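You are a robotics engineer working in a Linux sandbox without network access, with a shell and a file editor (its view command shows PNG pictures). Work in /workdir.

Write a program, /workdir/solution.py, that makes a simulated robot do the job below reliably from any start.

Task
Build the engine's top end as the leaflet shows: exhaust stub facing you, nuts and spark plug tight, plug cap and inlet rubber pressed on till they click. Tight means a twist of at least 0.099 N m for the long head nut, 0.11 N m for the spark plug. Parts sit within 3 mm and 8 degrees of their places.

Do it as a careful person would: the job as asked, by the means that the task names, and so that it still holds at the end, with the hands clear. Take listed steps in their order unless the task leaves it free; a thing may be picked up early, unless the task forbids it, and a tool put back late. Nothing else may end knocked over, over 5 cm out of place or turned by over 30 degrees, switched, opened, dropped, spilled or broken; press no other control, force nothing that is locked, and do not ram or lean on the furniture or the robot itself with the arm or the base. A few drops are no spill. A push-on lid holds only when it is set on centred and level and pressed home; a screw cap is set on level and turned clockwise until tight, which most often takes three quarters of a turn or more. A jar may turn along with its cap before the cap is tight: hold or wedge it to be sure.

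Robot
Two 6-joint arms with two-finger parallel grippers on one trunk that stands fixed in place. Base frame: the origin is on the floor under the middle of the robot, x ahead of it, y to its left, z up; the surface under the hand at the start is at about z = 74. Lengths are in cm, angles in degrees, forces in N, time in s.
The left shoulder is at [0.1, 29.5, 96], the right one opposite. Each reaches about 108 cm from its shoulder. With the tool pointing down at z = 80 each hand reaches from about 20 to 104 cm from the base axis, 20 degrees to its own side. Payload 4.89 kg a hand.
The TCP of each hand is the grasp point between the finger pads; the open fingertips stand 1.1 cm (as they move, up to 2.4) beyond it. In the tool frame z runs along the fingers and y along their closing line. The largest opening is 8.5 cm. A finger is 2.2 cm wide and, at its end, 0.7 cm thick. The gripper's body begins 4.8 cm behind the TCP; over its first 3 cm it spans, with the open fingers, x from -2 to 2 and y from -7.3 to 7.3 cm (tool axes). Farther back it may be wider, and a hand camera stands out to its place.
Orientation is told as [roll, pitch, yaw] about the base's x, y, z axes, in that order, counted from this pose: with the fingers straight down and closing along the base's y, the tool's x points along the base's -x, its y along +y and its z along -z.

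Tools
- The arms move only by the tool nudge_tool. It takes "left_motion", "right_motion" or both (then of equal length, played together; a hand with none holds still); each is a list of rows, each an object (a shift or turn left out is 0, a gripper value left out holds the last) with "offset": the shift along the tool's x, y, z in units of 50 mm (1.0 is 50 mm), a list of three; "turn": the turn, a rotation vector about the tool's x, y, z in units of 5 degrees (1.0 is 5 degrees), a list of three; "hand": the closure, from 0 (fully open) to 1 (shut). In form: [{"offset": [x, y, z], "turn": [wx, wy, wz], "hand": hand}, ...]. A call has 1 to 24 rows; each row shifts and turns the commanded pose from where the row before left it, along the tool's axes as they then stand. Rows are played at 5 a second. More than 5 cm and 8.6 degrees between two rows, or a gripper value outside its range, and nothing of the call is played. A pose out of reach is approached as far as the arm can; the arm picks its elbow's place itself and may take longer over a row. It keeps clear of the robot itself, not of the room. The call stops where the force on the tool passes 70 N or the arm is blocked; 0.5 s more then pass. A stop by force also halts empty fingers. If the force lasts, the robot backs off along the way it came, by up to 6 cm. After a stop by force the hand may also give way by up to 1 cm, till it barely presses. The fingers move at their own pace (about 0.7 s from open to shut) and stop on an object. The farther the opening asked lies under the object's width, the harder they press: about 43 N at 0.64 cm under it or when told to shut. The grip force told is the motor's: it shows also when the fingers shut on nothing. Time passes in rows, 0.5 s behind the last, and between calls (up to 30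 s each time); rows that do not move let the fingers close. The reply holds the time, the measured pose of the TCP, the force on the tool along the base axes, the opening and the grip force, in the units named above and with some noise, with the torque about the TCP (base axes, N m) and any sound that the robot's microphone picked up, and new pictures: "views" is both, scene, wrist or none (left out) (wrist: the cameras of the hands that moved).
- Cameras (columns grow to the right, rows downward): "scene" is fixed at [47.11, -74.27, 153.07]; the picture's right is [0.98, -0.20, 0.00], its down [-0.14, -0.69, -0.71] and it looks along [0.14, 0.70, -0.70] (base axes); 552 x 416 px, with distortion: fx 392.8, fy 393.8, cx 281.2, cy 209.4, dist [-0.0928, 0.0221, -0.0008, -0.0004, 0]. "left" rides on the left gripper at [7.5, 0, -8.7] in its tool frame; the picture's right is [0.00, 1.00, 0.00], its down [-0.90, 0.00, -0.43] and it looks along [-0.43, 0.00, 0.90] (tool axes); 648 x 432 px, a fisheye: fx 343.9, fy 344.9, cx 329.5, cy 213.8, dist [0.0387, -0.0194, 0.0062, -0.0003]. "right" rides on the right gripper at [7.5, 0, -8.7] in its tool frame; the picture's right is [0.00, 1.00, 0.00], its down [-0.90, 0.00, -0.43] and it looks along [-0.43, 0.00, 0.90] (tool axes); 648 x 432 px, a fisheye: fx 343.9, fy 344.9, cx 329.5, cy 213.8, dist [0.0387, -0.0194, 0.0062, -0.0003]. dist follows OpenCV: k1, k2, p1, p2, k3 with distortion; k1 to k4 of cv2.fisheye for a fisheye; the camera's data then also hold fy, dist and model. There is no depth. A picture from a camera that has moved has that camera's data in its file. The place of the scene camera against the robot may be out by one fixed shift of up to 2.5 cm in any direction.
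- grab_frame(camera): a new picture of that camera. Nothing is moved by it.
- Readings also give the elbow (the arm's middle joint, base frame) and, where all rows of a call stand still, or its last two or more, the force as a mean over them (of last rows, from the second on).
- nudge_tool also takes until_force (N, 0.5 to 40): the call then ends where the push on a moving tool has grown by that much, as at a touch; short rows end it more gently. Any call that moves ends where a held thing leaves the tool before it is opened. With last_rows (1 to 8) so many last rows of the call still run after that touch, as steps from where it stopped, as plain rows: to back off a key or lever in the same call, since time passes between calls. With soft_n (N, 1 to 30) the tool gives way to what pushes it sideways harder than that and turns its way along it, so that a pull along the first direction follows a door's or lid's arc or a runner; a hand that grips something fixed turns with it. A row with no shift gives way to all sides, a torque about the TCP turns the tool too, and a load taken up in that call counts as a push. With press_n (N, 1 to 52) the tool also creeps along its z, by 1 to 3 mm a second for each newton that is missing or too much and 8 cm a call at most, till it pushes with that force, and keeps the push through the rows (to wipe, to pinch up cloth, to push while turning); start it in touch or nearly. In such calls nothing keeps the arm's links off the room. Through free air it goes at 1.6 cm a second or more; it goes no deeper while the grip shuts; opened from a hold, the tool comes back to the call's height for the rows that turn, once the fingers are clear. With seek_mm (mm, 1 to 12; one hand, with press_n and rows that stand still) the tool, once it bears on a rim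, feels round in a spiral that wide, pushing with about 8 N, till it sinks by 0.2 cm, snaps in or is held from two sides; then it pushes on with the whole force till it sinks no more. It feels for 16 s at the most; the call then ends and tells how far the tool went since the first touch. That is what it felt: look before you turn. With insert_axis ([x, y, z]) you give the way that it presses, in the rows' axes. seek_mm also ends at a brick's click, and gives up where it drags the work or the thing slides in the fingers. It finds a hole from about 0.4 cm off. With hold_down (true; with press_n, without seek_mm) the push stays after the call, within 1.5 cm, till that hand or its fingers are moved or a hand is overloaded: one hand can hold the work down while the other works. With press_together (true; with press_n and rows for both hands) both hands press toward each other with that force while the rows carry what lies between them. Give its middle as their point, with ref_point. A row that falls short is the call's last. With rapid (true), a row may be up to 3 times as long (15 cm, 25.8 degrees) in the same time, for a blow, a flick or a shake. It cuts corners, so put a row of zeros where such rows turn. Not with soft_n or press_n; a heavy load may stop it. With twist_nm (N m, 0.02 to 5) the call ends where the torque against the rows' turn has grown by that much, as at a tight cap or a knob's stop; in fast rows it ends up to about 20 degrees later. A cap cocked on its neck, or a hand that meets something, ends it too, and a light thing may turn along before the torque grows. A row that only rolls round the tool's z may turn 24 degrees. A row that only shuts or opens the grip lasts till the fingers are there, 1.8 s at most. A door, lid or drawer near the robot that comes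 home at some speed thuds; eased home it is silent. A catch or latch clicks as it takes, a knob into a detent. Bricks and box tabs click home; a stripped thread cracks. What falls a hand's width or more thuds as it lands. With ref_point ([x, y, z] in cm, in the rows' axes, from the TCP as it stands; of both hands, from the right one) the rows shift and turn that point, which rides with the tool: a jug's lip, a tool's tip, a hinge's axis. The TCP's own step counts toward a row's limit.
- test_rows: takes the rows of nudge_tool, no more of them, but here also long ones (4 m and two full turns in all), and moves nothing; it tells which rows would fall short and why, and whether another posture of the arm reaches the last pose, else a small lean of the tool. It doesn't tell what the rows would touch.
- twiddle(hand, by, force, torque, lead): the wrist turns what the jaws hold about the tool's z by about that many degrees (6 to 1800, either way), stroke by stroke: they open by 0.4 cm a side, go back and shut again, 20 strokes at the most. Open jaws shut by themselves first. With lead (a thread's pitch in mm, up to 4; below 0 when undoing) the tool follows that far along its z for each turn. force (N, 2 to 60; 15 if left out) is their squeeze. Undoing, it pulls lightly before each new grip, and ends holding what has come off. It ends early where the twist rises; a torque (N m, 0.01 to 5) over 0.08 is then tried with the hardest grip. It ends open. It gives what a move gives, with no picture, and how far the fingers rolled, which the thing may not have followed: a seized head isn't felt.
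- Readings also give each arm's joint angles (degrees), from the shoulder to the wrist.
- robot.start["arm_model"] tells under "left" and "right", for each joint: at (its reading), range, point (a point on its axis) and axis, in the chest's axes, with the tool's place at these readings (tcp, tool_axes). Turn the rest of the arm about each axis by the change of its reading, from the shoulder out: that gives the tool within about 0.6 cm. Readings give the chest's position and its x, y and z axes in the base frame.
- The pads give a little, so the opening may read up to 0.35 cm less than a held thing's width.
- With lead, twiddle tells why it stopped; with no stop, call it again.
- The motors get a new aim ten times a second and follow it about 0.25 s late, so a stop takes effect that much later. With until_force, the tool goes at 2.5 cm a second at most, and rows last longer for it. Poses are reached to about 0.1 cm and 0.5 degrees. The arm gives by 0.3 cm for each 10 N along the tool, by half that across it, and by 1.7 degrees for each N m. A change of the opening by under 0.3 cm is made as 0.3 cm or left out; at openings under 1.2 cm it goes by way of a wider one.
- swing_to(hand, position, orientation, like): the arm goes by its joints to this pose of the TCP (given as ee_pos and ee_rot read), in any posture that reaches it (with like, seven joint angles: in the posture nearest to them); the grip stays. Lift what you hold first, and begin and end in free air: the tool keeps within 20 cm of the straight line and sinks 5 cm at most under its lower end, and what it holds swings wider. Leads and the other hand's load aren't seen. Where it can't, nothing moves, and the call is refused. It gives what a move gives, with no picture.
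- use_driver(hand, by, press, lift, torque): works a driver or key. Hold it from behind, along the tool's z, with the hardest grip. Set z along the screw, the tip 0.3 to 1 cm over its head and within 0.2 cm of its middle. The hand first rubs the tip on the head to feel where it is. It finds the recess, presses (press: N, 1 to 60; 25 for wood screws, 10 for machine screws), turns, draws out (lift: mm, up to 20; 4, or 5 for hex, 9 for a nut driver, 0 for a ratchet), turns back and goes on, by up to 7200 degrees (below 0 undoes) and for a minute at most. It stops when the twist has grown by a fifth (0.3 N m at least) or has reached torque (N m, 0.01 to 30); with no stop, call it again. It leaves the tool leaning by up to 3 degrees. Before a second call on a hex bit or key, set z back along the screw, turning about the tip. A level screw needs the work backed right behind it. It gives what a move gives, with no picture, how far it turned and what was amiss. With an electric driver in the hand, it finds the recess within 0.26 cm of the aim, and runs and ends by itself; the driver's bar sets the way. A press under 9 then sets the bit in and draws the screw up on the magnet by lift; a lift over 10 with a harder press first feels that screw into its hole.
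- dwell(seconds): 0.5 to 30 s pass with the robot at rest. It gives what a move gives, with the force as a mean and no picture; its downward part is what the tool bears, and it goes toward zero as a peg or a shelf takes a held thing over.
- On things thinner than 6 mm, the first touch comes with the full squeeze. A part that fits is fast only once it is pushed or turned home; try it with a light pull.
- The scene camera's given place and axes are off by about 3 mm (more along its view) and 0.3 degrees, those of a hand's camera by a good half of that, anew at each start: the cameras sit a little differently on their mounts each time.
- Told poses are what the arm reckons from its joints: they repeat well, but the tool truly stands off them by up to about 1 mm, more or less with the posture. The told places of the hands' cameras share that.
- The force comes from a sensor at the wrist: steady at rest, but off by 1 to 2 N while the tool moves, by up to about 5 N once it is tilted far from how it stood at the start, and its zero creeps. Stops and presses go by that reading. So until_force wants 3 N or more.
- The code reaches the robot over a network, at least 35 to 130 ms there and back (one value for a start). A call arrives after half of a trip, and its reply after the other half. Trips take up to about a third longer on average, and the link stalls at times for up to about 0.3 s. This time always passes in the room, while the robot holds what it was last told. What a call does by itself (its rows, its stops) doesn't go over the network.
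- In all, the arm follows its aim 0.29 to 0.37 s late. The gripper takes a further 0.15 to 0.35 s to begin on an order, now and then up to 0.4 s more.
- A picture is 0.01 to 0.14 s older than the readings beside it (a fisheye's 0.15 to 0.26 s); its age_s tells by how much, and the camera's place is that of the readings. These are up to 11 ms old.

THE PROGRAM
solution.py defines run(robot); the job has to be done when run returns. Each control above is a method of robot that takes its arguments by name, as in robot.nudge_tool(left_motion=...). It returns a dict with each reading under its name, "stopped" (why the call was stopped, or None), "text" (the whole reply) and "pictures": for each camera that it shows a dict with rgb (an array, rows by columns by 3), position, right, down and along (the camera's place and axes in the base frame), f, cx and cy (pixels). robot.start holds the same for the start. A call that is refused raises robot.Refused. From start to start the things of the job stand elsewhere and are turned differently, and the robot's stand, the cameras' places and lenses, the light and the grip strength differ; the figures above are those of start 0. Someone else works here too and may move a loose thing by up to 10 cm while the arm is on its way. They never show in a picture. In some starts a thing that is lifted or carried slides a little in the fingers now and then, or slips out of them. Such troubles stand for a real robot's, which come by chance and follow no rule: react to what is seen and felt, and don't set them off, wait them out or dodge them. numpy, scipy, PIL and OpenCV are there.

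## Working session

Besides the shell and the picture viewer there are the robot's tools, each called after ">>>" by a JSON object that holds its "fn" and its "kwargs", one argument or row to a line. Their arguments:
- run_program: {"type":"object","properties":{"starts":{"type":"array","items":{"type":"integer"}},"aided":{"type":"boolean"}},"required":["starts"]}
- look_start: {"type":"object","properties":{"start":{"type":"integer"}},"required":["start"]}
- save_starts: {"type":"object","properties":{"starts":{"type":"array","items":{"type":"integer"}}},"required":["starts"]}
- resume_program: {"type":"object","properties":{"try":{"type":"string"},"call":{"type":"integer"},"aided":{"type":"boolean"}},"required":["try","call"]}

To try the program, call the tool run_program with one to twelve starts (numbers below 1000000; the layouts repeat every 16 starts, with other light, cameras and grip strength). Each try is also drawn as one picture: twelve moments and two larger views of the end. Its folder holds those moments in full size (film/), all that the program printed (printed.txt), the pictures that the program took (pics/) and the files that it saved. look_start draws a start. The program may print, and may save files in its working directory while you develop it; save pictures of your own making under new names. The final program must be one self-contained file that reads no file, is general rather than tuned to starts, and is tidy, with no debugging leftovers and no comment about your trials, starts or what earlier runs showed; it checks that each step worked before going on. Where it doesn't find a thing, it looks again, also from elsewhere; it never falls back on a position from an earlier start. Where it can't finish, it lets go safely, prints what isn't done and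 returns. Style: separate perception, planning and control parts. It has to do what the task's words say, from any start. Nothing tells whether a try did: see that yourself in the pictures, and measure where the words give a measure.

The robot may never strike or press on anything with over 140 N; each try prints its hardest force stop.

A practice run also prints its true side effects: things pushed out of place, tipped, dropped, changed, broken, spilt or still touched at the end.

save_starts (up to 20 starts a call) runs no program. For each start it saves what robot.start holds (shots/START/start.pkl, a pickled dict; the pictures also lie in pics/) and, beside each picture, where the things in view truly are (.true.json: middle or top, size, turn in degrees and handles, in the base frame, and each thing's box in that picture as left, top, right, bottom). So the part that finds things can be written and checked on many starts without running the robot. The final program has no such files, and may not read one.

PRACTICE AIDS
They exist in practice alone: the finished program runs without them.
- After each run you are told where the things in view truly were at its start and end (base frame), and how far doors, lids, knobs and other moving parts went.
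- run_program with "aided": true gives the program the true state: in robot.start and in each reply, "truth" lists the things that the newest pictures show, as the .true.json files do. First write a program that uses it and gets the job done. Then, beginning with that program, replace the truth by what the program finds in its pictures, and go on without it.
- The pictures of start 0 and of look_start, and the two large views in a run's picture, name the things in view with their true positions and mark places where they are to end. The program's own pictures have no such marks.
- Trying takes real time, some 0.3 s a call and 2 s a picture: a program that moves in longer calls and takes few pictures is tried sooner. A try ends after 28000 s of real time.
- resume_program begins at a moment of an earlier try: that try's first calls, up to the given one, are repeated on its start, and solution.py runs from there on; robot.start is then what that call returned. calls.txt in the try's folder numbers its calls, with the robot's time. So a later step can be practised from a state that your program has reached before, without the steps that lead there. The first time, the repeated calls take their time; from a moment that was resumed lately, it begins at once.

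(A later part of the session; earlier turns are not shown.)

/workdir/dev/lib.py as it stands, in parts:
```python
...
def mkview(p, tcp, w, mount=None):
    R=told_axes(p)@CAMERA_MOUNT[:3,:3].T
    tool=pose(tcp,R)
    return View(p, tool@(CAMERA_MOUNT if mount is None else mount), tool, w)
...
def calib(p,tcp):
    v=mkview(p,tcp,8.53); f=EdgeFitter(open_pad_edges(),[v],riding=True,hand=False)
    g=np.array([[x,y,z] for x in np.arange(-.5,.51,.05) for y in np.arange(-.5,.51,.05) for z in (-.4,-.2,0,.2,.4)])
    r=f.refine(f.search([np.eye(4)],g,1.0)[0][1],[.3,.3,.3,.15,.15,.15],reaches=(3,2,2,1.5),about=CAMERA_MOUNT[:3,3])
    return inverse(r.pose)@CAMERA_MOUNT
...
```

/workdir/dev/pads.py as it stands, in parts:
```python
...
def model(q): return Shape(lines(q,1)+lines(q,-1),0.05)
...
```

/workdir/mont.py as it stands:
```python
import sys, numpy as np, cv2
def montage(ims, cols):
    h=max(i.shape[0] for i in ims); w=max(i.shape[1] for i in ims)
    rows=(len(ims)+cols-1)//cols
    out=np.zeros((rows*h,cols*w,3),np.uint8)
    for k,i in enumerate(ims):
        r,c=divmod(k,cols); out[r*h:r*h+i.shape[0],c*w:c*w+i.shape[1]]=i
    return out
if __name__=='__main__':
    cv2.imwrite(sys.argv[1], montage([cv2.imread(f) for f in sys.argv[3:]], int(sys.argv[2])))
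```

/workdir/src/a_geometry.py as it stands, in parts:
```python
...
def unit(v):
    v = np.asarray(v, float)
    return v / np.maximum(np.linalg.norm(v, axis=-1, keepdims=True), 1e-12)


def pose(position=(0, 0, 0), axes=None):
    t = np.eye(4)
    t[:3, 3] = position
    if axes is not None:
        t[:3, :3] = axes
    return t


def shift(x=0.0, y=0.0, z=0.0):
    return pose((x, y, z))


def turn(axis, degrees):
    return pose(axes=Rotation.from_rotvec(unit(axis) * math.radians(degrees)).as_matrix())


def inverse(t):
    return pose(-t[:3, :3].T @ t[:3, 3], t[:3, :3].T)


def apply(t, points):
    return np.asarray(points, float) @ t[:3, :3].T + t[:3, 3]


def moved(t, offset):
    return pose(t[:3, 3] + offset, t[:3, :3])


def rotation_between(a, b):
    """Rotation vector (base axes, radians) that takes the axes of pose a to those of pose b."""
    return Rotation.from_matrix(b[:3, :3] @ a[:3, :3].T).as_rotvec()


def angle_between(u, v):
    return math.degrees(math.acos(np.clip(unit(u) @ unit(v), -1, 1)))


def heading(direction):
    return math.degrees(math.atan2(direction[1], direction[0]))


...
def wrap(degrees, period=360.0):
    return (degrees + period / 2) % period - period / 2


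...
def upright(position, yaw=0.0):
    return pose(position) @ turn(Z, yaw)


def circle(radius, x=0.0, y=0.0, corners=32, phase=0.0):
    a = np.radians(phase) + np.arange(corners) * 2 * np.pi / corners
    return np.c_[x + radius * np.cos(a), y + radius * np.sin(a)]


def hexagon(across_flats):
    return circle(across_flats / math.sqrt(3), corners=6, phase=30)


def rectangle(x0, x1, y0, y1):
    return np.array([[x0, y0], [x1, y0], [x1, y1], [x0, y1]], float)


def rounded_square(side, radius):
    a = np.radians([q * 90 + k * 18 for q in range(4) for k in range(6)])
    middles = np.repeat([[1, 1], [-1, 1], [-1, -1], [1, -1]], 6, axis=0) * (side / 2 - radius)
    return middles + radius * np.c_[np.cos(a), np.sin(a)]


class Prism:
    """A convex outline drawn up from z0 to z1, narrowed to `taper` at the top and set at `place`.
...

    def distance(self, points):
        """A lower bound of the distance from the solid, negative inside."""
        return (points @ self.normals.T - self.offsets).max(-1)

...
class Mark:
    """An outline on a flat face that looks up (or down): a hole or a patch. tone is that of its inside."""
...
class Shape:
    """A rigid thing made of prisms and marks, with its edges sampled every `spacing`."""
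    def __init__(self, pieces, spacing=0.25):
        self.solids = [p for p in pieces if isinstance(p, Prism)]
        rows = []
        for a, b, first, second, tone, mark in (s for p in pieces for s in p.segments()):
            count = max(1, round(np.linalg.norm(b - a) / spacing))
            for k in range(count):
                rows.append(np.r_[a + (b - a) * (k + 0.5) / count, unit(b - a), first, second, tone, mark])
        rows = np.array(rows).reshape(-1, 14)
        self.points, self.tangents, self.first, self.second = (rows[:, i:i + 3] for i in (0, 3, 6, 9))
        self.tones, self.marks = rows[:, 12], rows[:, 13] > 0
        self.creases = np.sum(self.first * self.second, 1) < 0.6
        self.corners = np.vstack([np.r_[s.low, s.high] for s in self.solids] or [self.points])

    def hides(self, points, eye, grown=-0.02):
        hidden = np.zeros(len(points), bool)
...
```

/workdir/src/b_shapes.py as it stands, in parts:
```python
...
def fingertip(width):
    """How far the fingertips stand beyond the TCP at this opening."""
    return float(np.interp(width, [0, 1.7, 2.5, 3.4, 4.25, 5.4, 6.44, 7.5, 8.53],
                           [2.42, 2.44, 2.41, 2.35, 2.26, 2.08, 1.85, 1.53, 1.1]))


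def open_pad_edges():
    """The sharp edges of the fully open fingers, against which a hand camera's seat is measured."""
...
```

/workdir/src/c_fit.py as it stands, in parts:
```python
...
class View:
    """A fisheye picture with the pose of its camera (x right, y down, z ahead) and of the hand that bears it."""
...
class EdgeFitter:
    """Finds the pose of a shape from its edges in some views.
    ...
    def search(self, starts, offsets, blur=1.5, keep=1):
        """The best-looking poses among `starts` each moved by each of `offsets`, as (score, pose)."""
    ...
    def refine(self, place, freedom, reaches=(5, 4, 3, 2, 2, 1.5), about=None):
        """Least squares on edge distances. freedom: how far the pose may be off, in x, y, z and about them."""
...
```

```bash
cd /workdir && cat >> src/b_shapes.py <<'E'


def hand_spheres(width):
    """Spheres (x, y, z, radius in the tool frame) that cover the fingers, the gripper and its camera."""
    tip, half = fingertip(width), width / 2
    finger = [(x, half + 0.38, tip - 0.38 - 0.7 * k, 0.38) for x in (-0.72, 0, 0.72) for k in range(5)]
    finger += [(x, half + y, tip, 0.0) for x in (-1.1, 1.1) for y in (0, 0.75)]
    finger += [(0, half + 0.7, tip - 1.4, 0.8), (0, half + 0.9, tip - 2.6, 0.95), (0, half + 1.4, tip - 4.0, 1.3),
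               (0, half + 2.4, tip - 5.2, 1.3), (0, 5.7, -6.9, 1.4), (0, 5.6, -8.6, 1.4)]
    finger += [(x, (half + 0.75) * k + 1.3 * (1 - k), (tip - 4.45) * k - 7.7 * (1 - k), 0.8)
               for x in (-1.2, 1.2) for k in (1, 0.7, 0.4)]
    finger += [(0, 1.3, -6.8, 2.0), (0, 3.6, -7.3, 2.0)]
    body = [(0, 0, -11.2, 4.1), (0, 0, -15, 4.5), (4.5, 0, -10.5, 2.0), (7.9, 0, -9.7, 2.4)]
    return np.array(finger + [(x, -y, z, r) for x, y, z, r in finger] + body, float)


STUDS = [(-2.9, 2.9), (2.9, -2.9), (2.9, 2.9), (-2.9, -2.9)]
DOWEL_STUDS = STUDS[:2]
STUD_TOP, DECK, PISTON_TOP = 23.67, 13.8, 18.65
SPIGOT, SPIGOT_TOP, SPIGOT_FOOT = (0.0, -9.82), 13.19, 11.5
PLATE_TOP, BOARD_TOP, RAIL_TOP = 0.6, 0.9, 1.7
WASHER_SPOTS = (-8.25, -2.75, 2.75, 8.25)
LEAFLET_LEAN = 61.6


def engine_shape():
    """The crankcase on its plate; the origin is on the table under the piston."""
    def along_x(y, z):
        return shift(0, y, z) @ turn(Y, 90)
    pieces = [Prism(rounded_square(8.84, 1.0), DECK - 0.6, DECK, edges='t'),
              Prism(circle(1.96), DECK, PISTON_TOP, edges='ts'),
              Prism(circle(1.05, *SPIGOT), SPIGOT_FOOT, SPIGOT_TOP, edges='ts'), Mark(circle(0.86, *SPIGOT), SPIGOT_TOP),
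              Prism(circle(2.05, *SPIGOT), SPIGOT_FOOT - 1.5, SPIGOT_FOOT, edges=''),
              Prism(rectangle(-6.03, 6.03, -14.87, 7.85), 0, PLATE_TOP, edges='t'),
              Prism(rectangle(-4.1, 4.1, -4.1, 4.1), 8, DECK - 0.6, edges=''),
              Prism(circle(5.8), -4.0, 4.0, place=along_x(0, 7.13), edges='s'),
              Prism(circle(4.4), -4.95, 4.95, place=along_x(0, 7.13), edges='tb', tone=-1),
              Prism(circle(4.6), -3.4, 3.4, place=along_x(-8.67, 6.68))]
    for stud in STUDS:
        pieces += [Prism(circle(0.37, *stud, 16), DECK, STUD_TOP - 0.35, edges='s'),
                   Prism(circle(0.37, *stud, 16), STUD_TOP - 0.35, STUD_TOP, taper=0.81, edges='ts')]
    return Shape(pieces)


def board_shape():
    """The board with the washers' rail, on whose middle the origin lies."""
    pegs = [(7.0, y, 0.28) for y in WASHER_SPOTS] + [(-6.45, 2.9, 0.28), (-6.45, 8.4, 0.28), (14.55, 2.0, 0.45)]
    return Shape([Prism(rectangle(-10.5, 18.55, -12, 12), 0, BOARD_TOP, edges='t'),
                  Prism(rectangle(-0.39, 0.39, -10, 10), BOARD_TOP, RAIL_TOP, edges='t'),
                  Prism(rectangle(13.3, 15.8, 7.25, 9.75), BOARD_TOP, 2.5, edges='ts'), Mark(circle(0.71, 14.55, 8.5), 2.5)]
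                 + [Prism(circle(r, x, y, 8), BOARD_TOP, RAIL_TOP, edges='') for x, y, r in pegs], 0.5)


def rack_shape():
    return Shape([Prism(rectangle(-6, 6, -13.5, 13.5), 0, BOARD_TOP, edges='t')]
                 + [Prism(rectangle(x - 0.38, x + 0.38, -12.5, 12.5), BOARD_TOP, RAIL_TOP, edges='t') for x in (-1.6, 1.6)], 0.5)


def leaflet_shape():
    """The leaflet on its stand; the origin is the middle of its lower edge."""
    return Shape([Prism(rectangle(0, 30.6, -21.2, 21.2), -6, 0, place=turn(Y, -LEAFLET_LEAN), tone=1, edges='t')], 1.0)


def gasket_shape(side, bore, hole):
    return Shape([Prism(rounded_square(side, 1.0), 0, 0.2, tone=1, edges='t'), Mark(circle(bore), 0.2)]
                 + [Mark(circle(hole, *stud), 0.2) for stud in STUDS])


def barrel_shape():
    stub = shift(z=2.7) @ turn(Y, -90)
    return Shape([Prism(rounded_square(8.05, 1.05), 6.65, 6.8, tone=1, edges='t'), Mark(circle(2.0), 6.8),
                  Prism(rounded_square(9.6, 1.27), 0.2, 6.65, edges='t'),
                  Prism(circle(1.65), 6.7, 7.3, place=stub), Prism(circle(1.35), 4.8, 6.7, place=stub, edges='s')]
                 + [Mark(circle(0.58, *stud), 6.8) for stud in STUDS])


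def head_shape():
    pieces = [Prism(rounded_square(9.6, 1.2), 0, 1.2), Prism(circle(1.4), 1.2, 2.56, edges='ts'), Mark(circle(0.71), 2.56)]
    pieces += [Mark(circle(0.44, *stud), 1.2) for stud in STUDS]
    for s in (-1, 1):
        fins = [rectangle(-3.67, 3.67, s * 4.5 - 0.12, s * 4.5 + 0.12)]
        fins += [rectangle(*sorted((s * 2.0, s * 4.68)), y - 0.12, y + 0.12) for y in (-1.2, 0, 1.2)]
        pieces += [Prism(fin, 1.2, 2.54, edges='ts') for fin in fins]
    return Shape(pieces)


def tube_shape(outline, bore, height, tone, bore_tone):
    return Shape([Prism(outline, 0, height, tone=tone), Mark(circle(bore), height, bore_tone),
                  Mark(circle(bore), 0, bore_tone, facing=-1)], 0.1)


def washer_shape():
    return Shape([Prism(circle(0.89), 0, 0.2, edges='t'), Mark(circle(0.45), 0.2, 0)], 0.1)


def cap_shape():
    return Shape([Prism(circle(1.03), 0, 4.24, tone=1, edges='bs'), Mark(circle(0.63), 0, facing=-1),
                  Prism(circle(1.03), 4.24, 4.8, taper=0.54, tone=1, edges='ts')], 0.1)


def plug_shape():
    return Shape([Prism(circle(0.5), 0, 0.3, taper=1.32, edges='bs'), Prism(circle(0.66), 0.3, 1.2, edges='s'),
                  Prism(circle(0.95), 1.2, 1.65, edges='bs'), Prism(hexagon(2.1), 1.65, 2.6),
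                  Prism(circle(0.57), 2.6, 5.2, tone=1, edges='ts'), Prism(circle(0.15, corners=12), 5.2, 5.9, edges='ts')], 0.1)


@dataclass(frozen=True, eq=False)
class Kind:
    """A sort of thing. Its origin is the middle of the end that goes on first, and z points up once it is fitted."""
    name: str
    shape: Shape
    height: float = 0.0
    radius: float = 0.0
    tint: tuple = (0.33, 0.34, 0.33)


ENGINE = Kind('crankcase', engine_shape())
BOARD = Kind('washer board', board_shape())
RACK = Kind('gasket rack', rack_shape())
LEAFLET = Kind('leaflet', leaflet_shape())
RUBBER = Kind('inlet rubber', tube_shape(circle(1.8), 1.23, 3.0, -1, 0), 3.0, 1.8)
DOWEL = Kind('dowel', tube_shape(circle(0.59), 0.425, 1.6, -1, 0), 1.6, 0.59)
GREEN = Kind('green gasket', gasket_shape(8.8, 2.15, 0.635), 0.2, 4.4, (-1, 1, 0))
BARREL = Kind('barrel', barrel_shape(), 6.8, 4.8)
COPPER = Kind('copper gasket', gasket_shape(8.0, 2.05, 0.446), 0.2, 4.0, (1, -0.7, -0.3))
HEAD = Kind('head', head_shape(), 2.56, 4.8)
WASHER = Kind('washer', washer_shape(), 0.2, 0.89)
NUT = Kind('head nut', tube_shape(hexagon(1.3), 0.4, 2.8, 1, 0), 2.8, 0.65, (0.5, 0.5, -1))
PLUG = Kind('spark plug', plug_shape(), 5.9, 1.05)
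CAP = Kind('plug cap', cap_shape(), 4.8, 1.03, (1, -0.5, -0.5))
E
python3 - <<'E'
import re
p='/workdir/src/a_geometry.py'
s=open(p).read()
s=s.replace("""        self.corners = np.vstack([np.r_[s.low, s.high] for s in self.solids] or [self.points])
""","""        self.corners = np.vstack([np.r_[s.low, s.high] for s in self.solids] or [self.points])
        self.box = self.corners.min(0), self.corners.max(0)
""")
s=s.replace("""    def distance(self, points):
        return np.min([s.distance(points) for s in self.solids], 0)
""","""    def distance(self, points, beyond=np.inf):
        \"\"\"A lower bound of each point's distance from the shape, which is only rough past `beyond`.\"\"\"
        distance = np.linalg.norm(np.maximum(np.maximum(self.box[0] - points, points - self.box[1]), 0), axis=-1)
        near = distance < beyond
        if near.any():
            distance[near] = np.min([s.distance(points[near]) for s in self.solids], 0)
        return distance
""")
s=s.replace("""def rotation_between(a, b):""","""def nearest_rotation(matrix):
    u, _, vt = np.linalg.svd(matrix)
    return u @ vt


def rotation_between(a, b):""")
s=s.replace("""def angle_between(u, v):""","""def blend(a, b, share):
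    \"\"\"The pose that lies this share of the way from a to b.\"\"\"
    spin = Rotation.from_rotvec(share * rotation_between(a, b)).as_matrix()
    return pose(a[:3, 3] + share * (b[:3, 3] - a[:3, 3]), spin @ a[:3, :3])


def gap(a, b):
    \"\"\"The distance and the angle between two poses.\"\"\"
    return float(np.linalg.norm(b[:3, 3] - a[:3, 3])), math.degrees(np.linalg.norm(rotation_between(a, b)))


def angle_between(u, v):""")
open(p,'w').write(s)
E
cat > src/e_plan.py <<'E'


# ======================================================================================
# Planning: the arms' kinematics, and ways that keep clear of things
# ======================================================================================

def swept_angle(start, end, axis):
    return np.arctan2(np.sum(np.cross(start, end) * axis, -1), np.sum(start * end, -1))


class Kinematics:
    """An arm whose joints 2 to 4 are parallel, in the posture family (elbow up) in which it starts."""

    MARGINS = np.array([5, 5, 10, 6, 6, 3])

    def __init__(self, model, chest):
        real = [i for i, (low, high) in enumerate(model['range']) if high > low]
        self.real = real
        self.rest = np.array(model['at'], float)[real]
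        self.low, self.high = np.array(model['range'], float)[real].T
        self.points = apply(chest, np.array(model['point'])[real])
        self.axes = unit(np.array(model['axis'])[real] @ chest[:3, :3].T)
        self.tool = chest @ pose(model['tcp'], nearest_rotation(np.array(model['tool_axes']).T))
        self.wrist = self.points[5] + self.axes[5] * ((self.points[4] - self.points[5]) @ self.axes[5])
        elbow, forearm_end, knuckle = self.points[2:5]
        spheres = [(1, *(self.points[1] + k * (elbow + self.points[1] - self.points[0] - self.points[1])), 7.0)
                   for k in (0.5, 0.75, 1)]
        spheres += [(2, *(elbow + k * (forearm_end - elbow)), 5.5) for k in np.linspace(0, 1, 8)]
        spheres += [(3, *((forearm_end + knuckle) / 2), 5.5), (3, *knuckle, 6.0), (4, *((knuckle + self.wrist) / 2), 5.0),
                    (4, *self.wrist, 6.0), (4, *(self.wrist + 5 * self.tool[:3, 2]), 4.8)]
        self.spheres = np.array(spheres)

    def links(self, joints):
        """How each link has moved from where it was at the start, for rows of joint angles."""
        angles = np.radians(np.atleast_2d(joints) - self.rest)
        motion, motions = np.eye(4), []
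        for point, axis, angle in zip(self.points, self.axes, angles.T):
            step = np.tile(np.eye(4), (len(angle), 1, 1))
            step[:, :3, :3] = Rotation.from_rotvec(angle[:, None] * axis).as_matrix()
            step[:, :3, 3] = point - step[:, :3, :3] @ point
            motion = motion @ step
            motions.append(motion)
        return np.stack(motions, 1)

    def tools(self, joints):
        return self.links(joints)[:, 5] @ self.tool

    def body(self, joints, hand):
        """Centres and radii of spheres that cover the arm and the spheres `hand` on its tool."""
        links = self.links(joints)
        frames = np.concatenate([links[:, self.spheres[:, 0].astype(int)],
                                 np.repeat(links[:, 5:] @ self.tool, len(hand), 1)], 1)
        spheres = np.vstack([self.spheres[:, 1:], hand])
        return np.einsum('nsij,sj->nsi', frames[..., :3, :3], spheres[:, :3]) + frames[..., :3, 3], spheres[:, 3]

    def solve(self, tools):
        """Joint angles for each tool pose; a row of NaN where the arm does not get there."""
        tools = np.concatenate([self.tool[None], np.reshape(tools, (-1, 4, 4))])
        across, along = tools[:, :3, 0], tools[:, :3, 2]
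        wrist = tools[:, :3, :3] @ apply(inverse(self.tool), self.wrist) + tools[:, :3, 3] - self.points[0]
        bearing = np.arctan2(wrist[:, 1], wrist[:, 0])
        side = np.sign(np.cross(wrist[0], self.axes[1])[2])
        with np.errstate(invalid='ignore'):
            slew = bearing + side * np.arccos(wrist[0] @ self.axes[1] / np.hypot(wrist[:, 0], wrist[:, 1]))
            normal = np.c_[np.cos(slew), np.sin(slew), np.zeros(len(slew))]
            link = self.wrist - self.points[4]
            fifth = unit(np.cross(normal, along))
            fifth *= np.sign(fifth[0] @ link)

            def in_plane(vectors):
                return np.sum(vectors * np.cross(Z, normal), 1) + 1j * vectors[..., 2]
            reach = in_plane(wrist - np.linalg.norm(link) * fifth)
            upper = in_plane(self.points[2] - self.points[0])[0]
            fore = reach[0] - upper
            bend = np.arccos((abs(reach) ** 2 - abs(upper) ** 2 - abs(fore) ** 2) / (2 * abs(upper * fore)))
            bend = np.sign(np.angle(fore / upper)) * (bend - bend[0])
            lift = np.angle(reach / (upper + fore * np.exp(1j * bend)))
            angles = np.c_[slew, lift, bend, np.angle(in_plane(fifth)) - lift - bend,
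                           swept_angle(normal, along, fifth), swept_angle(fifth, across, along)]
            senses = np.sign(np.sum(self.axes * [Z, normal[0], normal[0], normal[0], fifth[0], along[0]], 1))
            middle = (self.low + self.high) / 2
            joints = middle + wrap(self.rest + np.degrees(angles[1:] - angles[0]) * senses - middle)
            good = np.all((joints >= self.low + self.MARGINS) & (joints <= self.high - self.MARGINS), 1)
            good &= np.abs(np.sum(normal * along, 1))[1:] < 0.95
        return np.where(good[:, None], joints, np.nan)


class Obstacles:
    """The table, things given as (shape, pose), and spheres."""

    def __init__(self, table, things, centres=np.zeros((0, 3)), radii=np.zeros(0)):
        self.table, self.things, self.centres, self.radii = table, things, centres, radii

    def clearance(self, centres, radii, enough=4.0):
        """For each row of spheres, its least distance from anything, up to `enough`."""
        least = np.minimum((centres[..., 2] - radii - self.table).min(1), enough)
        for shape, place in self.things:
            least = np.minimum(least, (shape.distance(apply(inverse(place), centres), radii + enough) - radii).min(1))
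        for centre, radius in zip(self.centres, self.radii):
            least = np.minimum(least, (np.linalg.norm(centres - centre, axis=-1) - radii).min(1) - radius)
        return least


class Planner:
    """Plans for one arm, whose tool carries the spheres `hand`, among obstacles."""

    def __init__(self, kinematics, hand, obstacles):
        self.kinematics, self.hand, self.obstacles = kinematics, hand, obstacles

    def clearance(self, joints):
        joints = np.atleast_2d(joints)
        result = np.full(len(joints), -np.inf)
        reached = ~np.isnan(joints).any(1)
        if reached.any():
            result[reached] = self.obstacles.clearance(*self.kinematics.body(joints[reached], self.hand))
        return result

    def room_at(self, tools):
        """The clearance at each tool pose; minus infinity out of reach."""
        return self.clearance(self.kinematics.solve(tools))

    def room_along(self, tools):
        """The least clearance along a run of tool poses that the joints can follow without a jump."""
        joints = self.kinematics.solve(tools)
        if np.isnan(joints).any() or np.abs(np.diff(joints, axis=0)).max(initial=0) > 60:
            return -np.inf
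        return float(self.clearance(joints).min())

    def free(self, start, end, margins):
        """Whether the straight way between two postures keeps margins that grow from both ends on."""
        count = int(np.abs((end - start) * [1.5, 1.3, 1, 0.6, 0.5, 0.2]).max() / 1.5) + 2
        joints = np.linspace(start, end, count)
        tips = self.kinematics.tools(joints)[:, :3, 3]
        wanted = np.minimum.reduce([np.full(count, 3.0),
                                    margins[0] + 0.25 * np.linalg.norm(tips - tips[0], axis=1),
                                    margins[1] + 0.25 * np.linalg.norm(tips - tips[-1], axis=1)])
        return bool(np.all(self.clearance(joints) >= wanted - 0.05))

    def route(self, start, end):
        """Postures from start to end with free straight ways between them, or None."""
        first, last = np.minimum(self.clearance([start, end]), 3.0) * [0.8, 0.8] - 0.05
        if self.free(start, end, (first, last)):
            return [start, end]
        exits = self.detours(start, first)
        entries = self.detours(end, last)
        for out, back in sorted(itertools.product(exits, entries), key=lambda pair: self.length(start, *pair, end))[:150]:
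            if self.free(out, back, (first if out is start else 3.0, last if back is end else 3.0)):
                return [start] + [q for q in (out, back) if q is not start and q is not end] + [end]
        return None

    def detours(self, joints, margin):
        """The posture itself, and freely reached postures above it and nearer to the arm's base."""
        tool = self.kinematics.tools(joints)[0]
        inward = unit((self.kinematics.points[0] - tool[:3, 3]) * [1, 1, 0])
        offsets = [up * Z + back * inward + aside * np.cross(Z, inward)
                   for up in (0, 8, 16, 26, 36) for back in (0, 8, 18, 30) for aside in (-12, 0, 12)]
        trials = self.kinematics.solve([moved(tool, offset) for offset in offsets])
        trials = trials[self.clearance(trials) >= 3.0]
        return [joints] + [q for q in trials if self.free(joints, q, (margin, 3.0))]

    @staticmethod
    def length(*postures):
        return float(np.linalg.norm(np.diff(postures, axis=0) * [1.5, 1.3, 1, 0.6, 0.5, 0.3], axis=1).sum())
E
cat > /tmp/t.py <<'E'
exec(open('/workdir/dev/lib.py').read())
import time
d=pickle.load(open('/workdir/shots/0/start.pkl','rb'))
rng=np.random.default_rng(0)
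for side in ('left','right'):
    k=Kinematics(d['arm_model'][side],pose(d['chest position'],np.array(d['chest axes']).T))
    q=np.c_[rng.uniform(-60,60,1000),rng.uniform(-30,70,1000),rng.uniform(15,130,1000),rng.uniform(-30,200,1000),rng.uniform(25,155,1000),rng.uniform(-170,170,1000)]
    T=k.tools(q); t=time.time(); s=k.solve(T); print(time.time()-t, np.isnan(s).any(1).sum(), np.nanpercentile(np.abs(s-q).max(1),[50,90,99,100]))
    ok=~np.isnan(s).any(1); print(np.abs(k.tools(s[ok])-T[ok]).max())
    print(k.spheres)
    for s_ in (3,5,9,14):
        e=pickle.load(open(f'/workdir/shots/{s_}/start.pkl','rb'))
        print(k.tools(np.array(e[side+'_joint angles'])[k.real])[0,:3,3]-e[side+'_ee_pos'])
E
python3 /tmp/t.py
```

```text
0.001329660415649414 27 [  0.007   0.024  33.839 324.588]
0.008045057775603937
[[  1.      0.985  28.715 117.215   7.   ]
 [  1.      1.452  28.297 127.823   7.   ]
 [  1.      1.92   27.88  138.43    7.   ]
 [  2.      7.88   40.33  138.43    5.5  ]
 [  2.     12.923  37.917 138.76    5.5  ]
 [  2.     17.966  35.504 139.09    5.5  ]
 [  2.     23.009  33.091 139.42    5.5  ]
 [  2.     28.051  30.679 139.75    5.5  ]
 [  2.     33.094  28.266 140.08    5.5  ]
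 [  2.     38.137  25.853 140.41    5.5  ]
 [  2.     43.18   23.44  140.74    5.5  ]
 [  3.     40.44   17.71  140.74    5.5  ]
 [  3.     37.7    11.98  140.74    6.   ]
 [  4.     42.209   9.826 140.752   5.   ]
 [  4.     46.718   7.671 140.765   6.   ]
 [  4.     46.729   7.665 135.765   4.8  ]]
[ 0.002 -0.031 -0.02 ]
[ 0.021 -0.022 -0.031]
[-0.052 -0.023  0.025]
[ 0.051  0.045 -0.038]
0.0011622905731201172 25 [  0.013   0.027  67.242 322.208]
0.01703374729000018
[[  1.      2.065 -27.3   116.5     7.   ]
 [  1.     -0.698 -26.805 126.75    7.   ]
 [  1.     -3.46  -26.31  137.      7.   ]
 [  2.     -5.04  -40.02  137.      5.5  ]
 [  2.      0.504 -40.66  137.467   5.5  ]
 [  2.      6.049 -41.3   137.934   5.5  ]
 [  2.     11.593 -41.94  138.401   5.5  ]
 [  2.     17.137 -42.58  138.869   5.5  ]
 [  2.     22.681 -43.22  139.336   5.5  ]
 [  2.     28.226 -43.86  139.803   5.5  ]
 [  2.     33.77  -44.5   140.27    5.5  ]
 [  3.     34.495 -38.195 140.27    5.5  ]
 [  3.     35.22  -31.89  140.27    6.   ]
 [  4.     40.188 -32.462 140.277   5.   ]
 [  4.     45.156 -33.035 140.284   6.   ]
 [  4.     45.163 -33.037 135.284   4.8  ]]
[ 0.01   0.02  -0.059]
[0.001 0.02  0.035]
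[ 0.003 -0.007 -0.017]
[0.028 0.01  0.061]
```

```bash
cd /workdir && cat > /tmp/t.py <<'E'
exec(open('/workdir/dev/lib.py').read())
import time
ims=[];out={}
for s in range(16):
    d=pickle.load(open(f'/workdir/shots/{s}/start.pkl','rb'))
    vs=[mkview(d['pictures'][c],d[c+'_ee_pos'],8.53,calib(d['pictures'][c],d[c+'_ee_pos'])) for c in ('left','right')]
    f=EdgeFitter(ENGINE.shape,vs)
    g=np.array([[x,y,0] for x in np.arange(-3,3.1,.5) for y in np.arange(-3,3.1,.5)])
    t=time.time()
    c=f.search([upright((x,y,74),a) for x in range(57,90,6) for y in range(-12,13,6) for a in (-10,-5,0,5,10)],g,2.0,5)
    r=max((f.refine(p,[1,1,0,0,0,5]) for _,p in c),key=lambda r:r.support)
    ks={c:Kinematics(d['arm_model'][c],pose(d['chest position'])) for c in ('left','right')}
    res=[]
    for st in STUDS+[(0,0)]:
        T=r.pose@shift(*st,27.6 if st!=(0,0) else 32)@pose(axes=np.diag([-1,1,-1.]))
        res.append('/'.join('%3.0f'%ks[c].solve(T)[0,2] for c in ks))
    print(s,r.pose[:2,3],'%.1f'%heading(r.pose[:3,0]),'%.2f'%r.support,r.count,'%.1fs'%(time.time()-t),res)
    out[s]=r.pose
pickle.dump(out,open('/workdir/dev/engines.pkl','wb'))
E
python3 /tmp/t.py
```

```text
0 [69.196  2.894] -0.5 0.62 1665 5.2s [' 72/ 56', ' 52/ 52', ' 60/ 41', ' 65/ 65', ' 57/ 48']
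1 [79.254  3.035] 0.0 0.65 1251 5.1s [' 50/ 25', 'nan/nan', ' 29/nan', ' 40/ 39', ' 26/nan']
2 [74.423  2.879] -0.4 0.69 1286 4.9s [' 61/ 43', ' 36/ 36', ' 47/ 19', ' 53/ 53', ' 44/ 32']
3 [74.395  3.014] -0.4 0.66 998 4.6s [' 62/ 43', ' 37/ 36', ' 47/ 19', ' 54/ 53', ' 44/ 32']
4 [74.392  3.019] -0.1 0.72 1627 4.6s [' 62/ 43', ' 37/ 36', ' 47/ 19', ' 54/ 53', ' 44/ 32']
5 [84.058  3.018] 0.0 0.63 993 4.6s [' 34/nan', 'nan/nan', 'nan/nan', ' 18/ 17', 'nan/nan']
6 [69.369  2.977] -0.3 0.67 1931 4.6s [' 72/ 55', ' 52/ 51', ' 60/ 40', ' 65/ 64', ' 57/ 47']
7 [74.409  2.951] -0.1 0.67 1469 4.6s [' 61/ 43', ' 37/ 36', ' 47/ 19', ' 53/ 53', ' 44/ 32']
8 [74.368  2.839] -0.3 0.74 1239 5.0s [' 61/ 43', ' 36/ 37', ' 47/ 20', ' 53/ 54', ' 44/ 32']
9 [74.43   2.948] -0.5 0.68 1620 5.1s [' 61/ 43', ' 37/ 36', ' 47/ 19', ' 54/ 53', ' 44/ 32']
10 [74.371  2.988] -0.3 0.73 1356 5.1s [' 62/ 43', ' 37/ 37', ' 47/ 20', ' 54/ 53', ' 44/ 32']
11 [74.409  2.904] -0.3 0.60 1316 4.0s [' 61/ 43', ' 36/ 36', ' 47/ 19', ' 53/ 53', ' 44/ 32']
12 [74.41   2.863] -0.2 0.74 1828 3.8s [' 61/ 43', ' 36/ 37', ' 47/ 20', ' 53/ 53', ' 44/ 32']
13 [84.298  2.872] -0.2 0.78 843 3.8s [' 32/nan', 'nan/nan', 'nan/nan', ' 16/ 16', 'nan/nan']
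14 [64.464 -7.027] -0.1 0.71 1925 3.8s [' 68/ 78', ' 45/ 74', ' 56/ 68', ' 58/ 84', ' 52/ 72']
15 [74.34   2.866] -0.6 0.67 1559 4.2s [' 61/ 43', ' 37/ 37', ' 47/ 20', ' 54/ 54', ' 44/ 32']
```

```bash
cd /workdir && python3 - <<'E'
p='src/e_plan.py'
s=open(p).read()
s=s.replace("""        spheres = [(1, *(self.points[1] + k * (elbow + self.points[1] - self.points[0] - self.points[1])), 7.0)
                   for k in (0.5, 0.75, 1)]""","""        spheres = [(1, *(self.points[1] + k * (elbow - self.points[0])), 7.0) for k in (0.5, 0.75, 1)]""")
s=s.replace("MARGINS = np.array([5, 5, 10, 6, 6, 3])","MARGINS = np.array([5, 5, 8, 6, 6, 3])")
open(p,'w').write(s)
E
cat > src/f_control.py <<'E'


# ======================================================================================
# Control: the link to the robot, and one arm with its gripper and camera
# ======================================================================================

DOWN = pose(axes=np.diag([-1.0, 1.0, -1.0]))


class Setback(Exception):
    """A step did not go as it was meant to."""


class Link:
    """Calls the robot and keeps its newest readings."""

    def __init__(self, robot):
        self.robot, self.readings = robot, dict(robot.start)

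    def call(self, name, **arguments):
        try:
            reply = getattr(self.robot, name)(**arguments)
        except self.robot.Refused as refusal:
            raise Setback(f'{name} was refused: {refusal}') from None
        self.readings.update(reply)
        return reply


class Arm:
    ROWS = 24

    def __init__(self, link, side):
        self.link, self.side = link, side
        start = link.readings
        chest = pose(start['chest position'], np.array(start['chest axes']).T)
        self.kinematics = Kinematics(start['arm_model'][side], chest)
        self.mount = CAMERA_MOUNT
        self.load = None

    def reading(self, name):
        return np.array(self.link.readings[f'{self.side}_{name}'], float)

    @property
    def tool(self):
        spin = Rotation.from_euler('xyz', self.reading('ee_rot'), degrees=True).as_matrix()
        return pose(self.reading('ee_pos'), spin) @ DOWN

    @property
    def joints(self):
        return self.reading('joint angles')[self.kinematics.real]

    @property
    def width(self):
        return float(self.reading('width'))

    @property
    def force(self):
        return self.reading('contact_force')

    @staticmethod
    def closure(width):
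        return float(np.interp(width, [0, 0.83, 1.73, 2.52, 4.25, 6.44, 8.53], [1, 0.9, 0.8, 0.7, 0.5, 0.25, 0]))

    def rows(self, tools):
        rows, last = [], self.tool
        for tool in tools:
            step = inverse(last) @ tool
            spin = Rotation.from_matrix(step[:3, :3]).as_rotvec(degrees=True)
            rows.append({'offset': (step[:3, 3] / 5).tolist(), 'turn': (spin / 5).tolist()})
            last = tool
        return rows

    def play(self, rows, **options):
        """Plays rows until they are through or the robot stops; gives the last reply."""
        reply = None
        for first in range(0, len(rows), self.ROWS):
            reply = self.link.call('nudge_tool', **{f'{self.side}_motion': rows[first:first + self.ROWS]}, **options)
            if reply['stopped']:
                break
        return reply

    def steps_to(self, start, target, step, spin=7.5):
        distance, angle = gap(start, target)
        count = max(1, math.ceil(distance / step), math.ceil(angle / spin))
        return [blend(start, target, (k + 1) / count) for k in range(count)]

    def slide(self, target, step=2.0, width=None, **options):
        """Goes straight to a pose; gives the reply."""
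        rows = self.rows(self.steps_to(self.tool, target, step))
        if width is not None:
            rows[0]['hand'] = self.closure(width)
        return self.play(rows, **options)

    def settle(self, target, within=0.02):
        """Takes out what is left of the way to a pose in free air."""
        for _ in range(3):
            distance, angle = gap(self.tool, target)
            if distance < within and angle < 0.3:
                break
            self.play(self.rows(self.steps_to(self.tool, target, 1.0)) + [{}])

    def follow(self, route, target, width=None):
        """Goes through the postures of a route, coming to rest at each, and on to the pose `target`."""
        tools = [self.tool]
        for start, end in zip(route, route[1:]):
            fine = self.kinematics.tools(np.linspace(start, end, 60))
            distance, angle = np.sum([gap(a, b) for a, b in zip(fine, fine[1:])], 0)
            count = math.ceil(max(distance / 3.6, angle / 6.5, np.abs(end - start)[:3].max() / 6)) + 1
            shares = np.cumsum(np.r_[0.5, np.ones(count - 1), 0.5]) / count
            for tool in self.kinematics.tools(start + shares[:, None] * (end - start)):
                tools += self.steps_to(tools[-1], tool, 4.8, 8.4)
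        rows = self.rows(tools[1:] + self.steps_to(tools[-1], target, 4.8, 8.4))
        if width is not None:
            rows[0]['hand'] = self.closure(width)
        reply = self.play(rows)
        if reply['stopped'] or gap(self.tool, target)[0] > 1.5:
            raise Setback(f'the {self.side} arm did not get through ({reply["stopped"]})')

    def set_width(self, width):
        return self.play([{'hand': self.closure(width)}, {}])

    def wait(self, seconds=0.5):
        return self.link.call('dwell', seconds=seconds)

    def look(self):
        """A picture taken at rest."""
        self.wait()
        picture = self.link.call('grab_frame', camera=self.side)['pictures'][self.side]
        axes = nearest_rotation(np.array([picture['right'], picture['down'], picture['along']]).T)
        tool = pose(self.reading('ee_pos'), axes @ CAMERA_MOUNT[:3, :3].T)
        return View(picture, tool @ self.mount, tool, self.width)
E
cat > build.py <<'E'
import sys, glob
parts=sorted(glob.glob('/workdir/src/*.py'))+sys.argv[1:]
open('/workdir/solution.py','w').write(''.join(open(p).read() for p in parts))
E
cat > dev/xlib.py <<'E'


# ---- dev helpers
import pickle
np.set_printoptions(precision=3, suppress=True, linewidth=170)
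SHOTS = {}
def keep(name, view):
    SHOTS[name] = dict(rgb=view.rgb.astype(np.uint8), f=view.focal[0], fy=view.focal[1], cx=view.centre[0], cy=view.centre[1], dist=view.distortion, camera=view.camera, tool=view.tool, width=view.width)
    return view
def dump():
    pickle.dump(SHOTS, open('shots.pkl', 'wb'))
def short(r):
    t = r['text']
    return ' | '.join(l for l in t.split('\n') if not any(l.startswith(k) for k in ('left_', 'right_', 'chest', 'time', 'stops')))[:600]
def say(tag, arm, r=None):
    print(tag, 't%.1f' % arm.link.readings['time'], arm.tool[:3, 3], 'w%.2f' % arm.width, 'F', arm.force, 'T', arm.reading('wrist_torque'), 'g', arm.reading('grasp_force'), short(r) if r else '')
def calibrate(arm):
    v = arm.look(); f = EdgeFitter(open_pad_edges(), [v], riding=True, hand=False)
    g = np.array([[x, y, z] for x in np.arange(-.5, .51, .05) for y in np.arange(-.5, .51, .05) for z in (-.4, -.2, 0, .2, .4)])
    r = f.refine(f.search([np.eye(4)], g, 1.0)[0][1], [.3, .3, .3, .15, .15, .15], reaches=(3, 2, 2, 1.5), about=CAMERA_MOUNT[:3, 3])
    arm.mount = inverse(r.pose) @ CAMERA_MOUNT
    print(arm.side, 'mount', arm.mount[:3, 3])
def box_spheres(kind, place):
    lo, hi = kind.shape.box
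    g = np.array(list(itertools.product(*[np.linspace(a, b, 3) for a, b in zip(lo, hi)])))
    return np.c_[apply(place, g), np.zeros(len(g))]
class Lab:
    def __init__(self, robot):
        self.link = Link(robot)
        self.L, self.R = Arm(self.link, 'left'), Arm(self.link, 'right')
        self.things = {}
    def planner(self, arm, width=None, without=()):
        other = self.L if arm is self.R else self.R
        c, r = other.kinematics.body(other.joints, hand_spheres(other.width)[-4:])
        hand = hand_spheres(arm.width) if width is None else np.vstack([hand_spheres(arm.width), hand_spheres(width)])
        if arm.load: hand = np.vstack([hand, box_spheres(*arm.load)])
        return Planner(arm.kinematics, hand, Obstacles(74.0, [(k.shape, p) for n, (k, p) in self.things.items() if n not in without], c[0], r + 2))
    def travel(self, arm, target, width=None):
        p = self.planner(arm, width); q = arm.kinematics.solve(target)[0]
        assert not np.isnan(q).any(), ('unreachable', target)
        route = p.route(arm.joints, q)
        assert route is not None, ('no route', p.clearance([arm.joints, q]))
        arm.follow(route, target, width); arm.settle(target)
def down(p, yaw=0, tilt=0):
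    return upright(p, yaw) @ DOWN @ turn(Y, tilt)
def start0():
    e = upright((69.45, 2.9, 74), -0.15)
    b = upright((68.61, -36.08, 74), 8.3)
    t = dict(engine=(ENGINE, e), barrel=(BARREL, upright((55.6, 16.36, 74), -23.2)), head=(HEAD, upright((55.71, 35.14, 74), 136.2)), rubber=(RUBBER, shift(62.52, -16.12, 74)),
             board=(BOARD, b), rack=(RACK, upright((74.8, 30.04, 74), 13.75)), leaflet=(LEAFLET, upright((91.15, 1.7, 74), 1.7)),
             green=(GREEN, upright((76.5, 23.3, 75.7), 14)), copper=(COPPER, upright((73.1, 36.9, 75.7), 14)), dowel0=(DOWEL, shift(45.9, -21.7, 74)), dowel1=(DOWEL, shift(78.3, -27.1, 74.9)))
    for i, p in enumerate([(67.4, -27.7), (68.2, -33.2), (69.0, -38.6), (69.8, -44.1)]): t[f'washer{i}'] = WASHER, shift(*p, 75.7)
    for i, (x, y, a) in enumerate([(50.8, -21.2, 38), (78.8, -5.7, -177), (56.9, -8.5, 151), (83.3, -4.0, 151)]): t[f'nut{i}'] = NUT, upright((x, y, 74.65), a + 90) @ turn(Y, 90) @ shift(z=-1.4)
    t['plug'] = PLUG, upright((60.9, 2.5, 75.05), 75) @ turn(Y, 90) @ shift(z=-2.95)
    t['cap'] = CAP, upright((59.4, -40.5, 75.95), -57) @ turn(Y, 90) @ shift(z=-2.4)
    return t
def grid(r, step, z=(0,)):
    a = np.arange(-r, r + 1e-6, step)
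    return np.array([[x, y, h] for x in a for y in a for h in z])
def fit(kind, views, guess, freedom=(.5, .5, .05, .3, .3, 3), r=0.6, **kw):
    f = EdgeFitter(kind.shape, views, kind.tint, **kw)
    p = f.search([guess], grid(r, 0.1), 1.0)[0][1] if r else guess
    out = f.refine(p, freedom, reaches=(3, 3, 2, 2, 1.5))
    print('  fit', kind.name, out.pose[:3, 3], 'yaw %.2f' % heading(out.pose[:3, 0]), 'z', out.pose[:3, 2], 'sup %.2f' % out.support, out.count, 'moved', out.pose[:3, 3] - guess[:3, 3])
    return out.pose
E
cat >> dev/lib.py <<'E'
def loadshots(run):
    P=pickle.load(open(f'/workdir/runs/{run}/shots.pkl','rb'))
    return {n:View(p,p['camera'],p['tool'],p['width']) for n,p in P.items()}
def raw(v,flip=True,scale=1.0,crop=None):
    im=v.rgb[...,::-1].astype(np.uint8)
    if crop: im=im[crop[1]:crop[3],crop[0]:crop[2]]
    if flip: im=im[::-1,::-1]
    return cv2.resize(np.ascontiguousarray(im),None,fx=scale,fy=scale,interpolation=cv2.INTER_AREA if scale<1 else cv2.INTER_CUBIC)
E
cat > dev/x1.py <<'E'

def run(robot):
    try: go(robot)
    finally: dump()
def go(robot):
    lab = Lab(robot); L, R = lab.L, lab.R; T = lab.things = start0()
    calibrate(L); calibrate(R)
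    lab.travel(L, down((48, 42, 108)))
    # rubber
    k, p = T['rubber']
    g = DOWN @ shift(z=-2.3) ; g = shift(z=1.2) @ DOWN @ shift(z=-fingertip(3.6))
    lab.travel(R, moved(p @ g, 5 * Z)); say('pre', R)
    p = fit(k, [keep('rub', R.look())], p)
    p = pose(p[:3, 3] * [1, 1, 0] + [0, 0, 74])
    R.slide(moved(p @ g, 1.5 * Z), width=5.5); say('down', R, R.slide(p @ g, 0.5, until_force=6)); say('at', R); print(p @ g)
    for w in (3.5, 3.2):
        say('grip', R, R.set_width(w))
    hold = inverse(R.tool) @ p; del T['rubber']; R.load = k, hold
    R.slide(moved(R.tool, 6 * Z)); 
    hold = fit(k, [keep('rub_hand', R.look())], hold, (.3, .05, .1, 1, 3, 0), riding=True)
    e = T['engine'][1]
    goal = e @ shift(*SPIGOT, SPIGOT_TOP) @ turn(Z, 90)
    for yaw in (90,):
        lab.travel(R, e @ shift(*SPIGOT, SPIGOT_TOP + 3) @ turn(Z, yaw) @ inverse(hold))
        v = keep('rub_over', R.look())
        e2 = fit(ENGINE, [v], e, (.2, .2, .2, .2, .2, .5), r=0, others=[(k.shape, v.tool @ hold)])
        fit(k, [v], hold, (.3, .05, .1, 1, 3, 0), riding=True)
    goal = e2 @ shift(*SPIGOT, SPIGOT_TOP + 0.4) @ turn(Z, 90) @ inverse(hold)
    R.slide(goal); R.settle(goal); say('above', R); print(goal)
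    for i in range(8):
        say('push', R, R.slide(moved(R.tool, -0.5 * Z), 0.15, until_force=6)); print('   bottom z', (R.tool @ hold)[2, 3] - 74)
        if abs(R.force[2]) > 5: break
    for f in (10, 20, 30, 45):
        r = R.play([{}] * 8, press_n=f); say(f'press{f}', R, r); print('   bottom z', (R.tool @ hold)[2, 3] - 74)
        if 'click' in r['text']: break
    keep('rub_on', R.look())
    say('open', R, R.set_width(5.5)); R.load = None
    R.slide(moved(R.tool, 5 * Z), width=8.53)
    v = keep('rub_done', R.look()); p = fit(k, [v], e2 @ shift(*SPIGOT, SPIGOT_FOOT), (.2, .2, .5, 1, 1, 0))
    T['rubber'] = k, p
    # dowels
    for name, stud, yaw, tilt in (('dowel0', STUDS[0], -45, 0), ('dowel1', STUDS[1], 135, 22)):
        k, p = T[name]
        g = shift(z=0.95) @ DOWN @ turn(Y, tilt) @ shift(z=-fingertip(1.2) + (0.2 if not tilt else 0.1))
        lab.travel(R, moved(p @ g, 5 * Z), 8.53)
        z = p[2, 3]; p = fit(k, [keep(name, R.look())], p); p = pose((p[0, 3], p[1, 3], z))
        R.slide(moved(p @ g, 1.5 * Z), width=3.0); R.settle(moved(p @ g, 1.5 * Z)); say('down', R, R.slide(p @ g, 0.5, until_force=6))
        say('grip', R, R.set_width(0.9))
        hold = inverse(R.tool) @ p; del T[name]; R.load = k, hold
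        R.slide(moved(R.tool, 6 * Z))
        hold = fit(k, [keep(name + '_hand', R.look())], hold, (.3, .05, .05, 1, 3, 0), riding=True)
        lab.travel(R, e @ shift(*stud, STUD_TOP + 1.5) @ turn(Z, yaw if not tilt else 90) @ inverse(hold))
        v = keep(name + '_over', R.look())
        e2 = fit(ENGINE, [v], e, (.2, .2, .2, .2, .2, .5), r=0, others=[(k.shape, v.tool @ hold)])
        hold = fit(k, [v], hold, (.3, .05, .05, 1, 3, 0), riding=True)
        goal = e2 @ shift(*stud, STUD_TOP + 0.3) @ turn(Z, yaw if not tilt else 90) @ inverse(hold)
        R.slide(goal); R.settle(goal); say('above', R); print(goal[:3, 3])
        r = R.slide(moved(goal, -2.0 * Z), 0.15, until_force=4); say('in', R, r); print('   bottom z', (R.tool @ hold)[2, 3] - 74)
        keep(name + '_in', R.look())
        if r['stopped']:
            r = R.play([{}] * 4, press_n=8, seek_mm=3, insert_axis=list(R.tool[:3, :3].T @ -Z)); say('seek', R, r); print('   bottom z', (R.tool @ hold)[2, 3] - 74)
        r = R.slide(moved(R.tool, -2.0 * Z), 0.4, until_force=6); say('in', R, r); print('   bottom z', (R.tool @ hold)[2, 3] - 74)
        say('open', R, R.set_width(2.4)); R.load = None
        R.slide(moved(R.tool, 6 * Z)); R.set_width(8.53)
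        keep(name + '_done', R.look())
    lab.travel(R, down((62, -10, 100), 0, 15)); keep('side', R.look())
    lab.travel(R, down((52, -25, 100), 0, 0)); R.set_width(1.3)
    lab.travel(L, down((50, 2, 100), -90, 70)); keep('hand_y', L.look())
    lab.travel(R, down((52, -25, 100), 90, 0)); keep('hand_x', L.look()); keep('hand_x_own', R.look())
E
python3 build.py dev/xlib.py dev/x1.py && python3 -c "
exec(open('solution.py').read())
import pickle
class Rb: start=pickle.load(open('shots/0/start.pkl','rb'))
lab=Lab(Rb); lab.things=start0()
for a,t in ((lab.L,down((50,2,100),-90,70)),(lab.L,down((50,2,100),-90,-70)),(lab.L,down((50,2,100),-60,-70)),(lab.R,down((62,-10,100),0,15)),(lab.R,down((52,-25,100),90))): print(t[:3,2],t[:3,0],a.kinematics.solve(t),lab.planner(a).room_at(t))
"
```

```text
[-0.     0.94  -0.342] [-0.     0.342  0.94 ] [[ 44.896  49.302  50.329  36.909 131.738 -18.946]] [4.]
[ 0.    -0.94  -0.342] [-0.     0.342 -0.94 ] [[  4.948  15.716 126.39  155.432  20.581 -75.8  ]] [4.]
[ 0.47  -0.814 -0.342] [-0.171  0.296 -0.94 ] [[ 11.488  21.616 135.033 217.862  45.258 -21.145]] [4.]
[-0.259  0.    -0.966] [-0.966  0.     0.259] [[16.172 28.856 71.949 86.37  85.867 15.644]] [4.]
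[ 0.  0. -1.] [-0. -1.  0.] [[  4.429   0.887 110.495 111.379  90.001 -85.575]] [4.]
```

```bash
cd /workdir && sed -i "s/('dowel1', STUDS\[1\], 135, 22)/('dowel1', STUDS[1], 135, -22)/; s/down((50, 2, 100), -90, 70)/down((50, 2, 100), 90, 70)/" dev/x1.py && python3 build.py dev/xlib.py dev/x1.py
```

```text
(no output)
```

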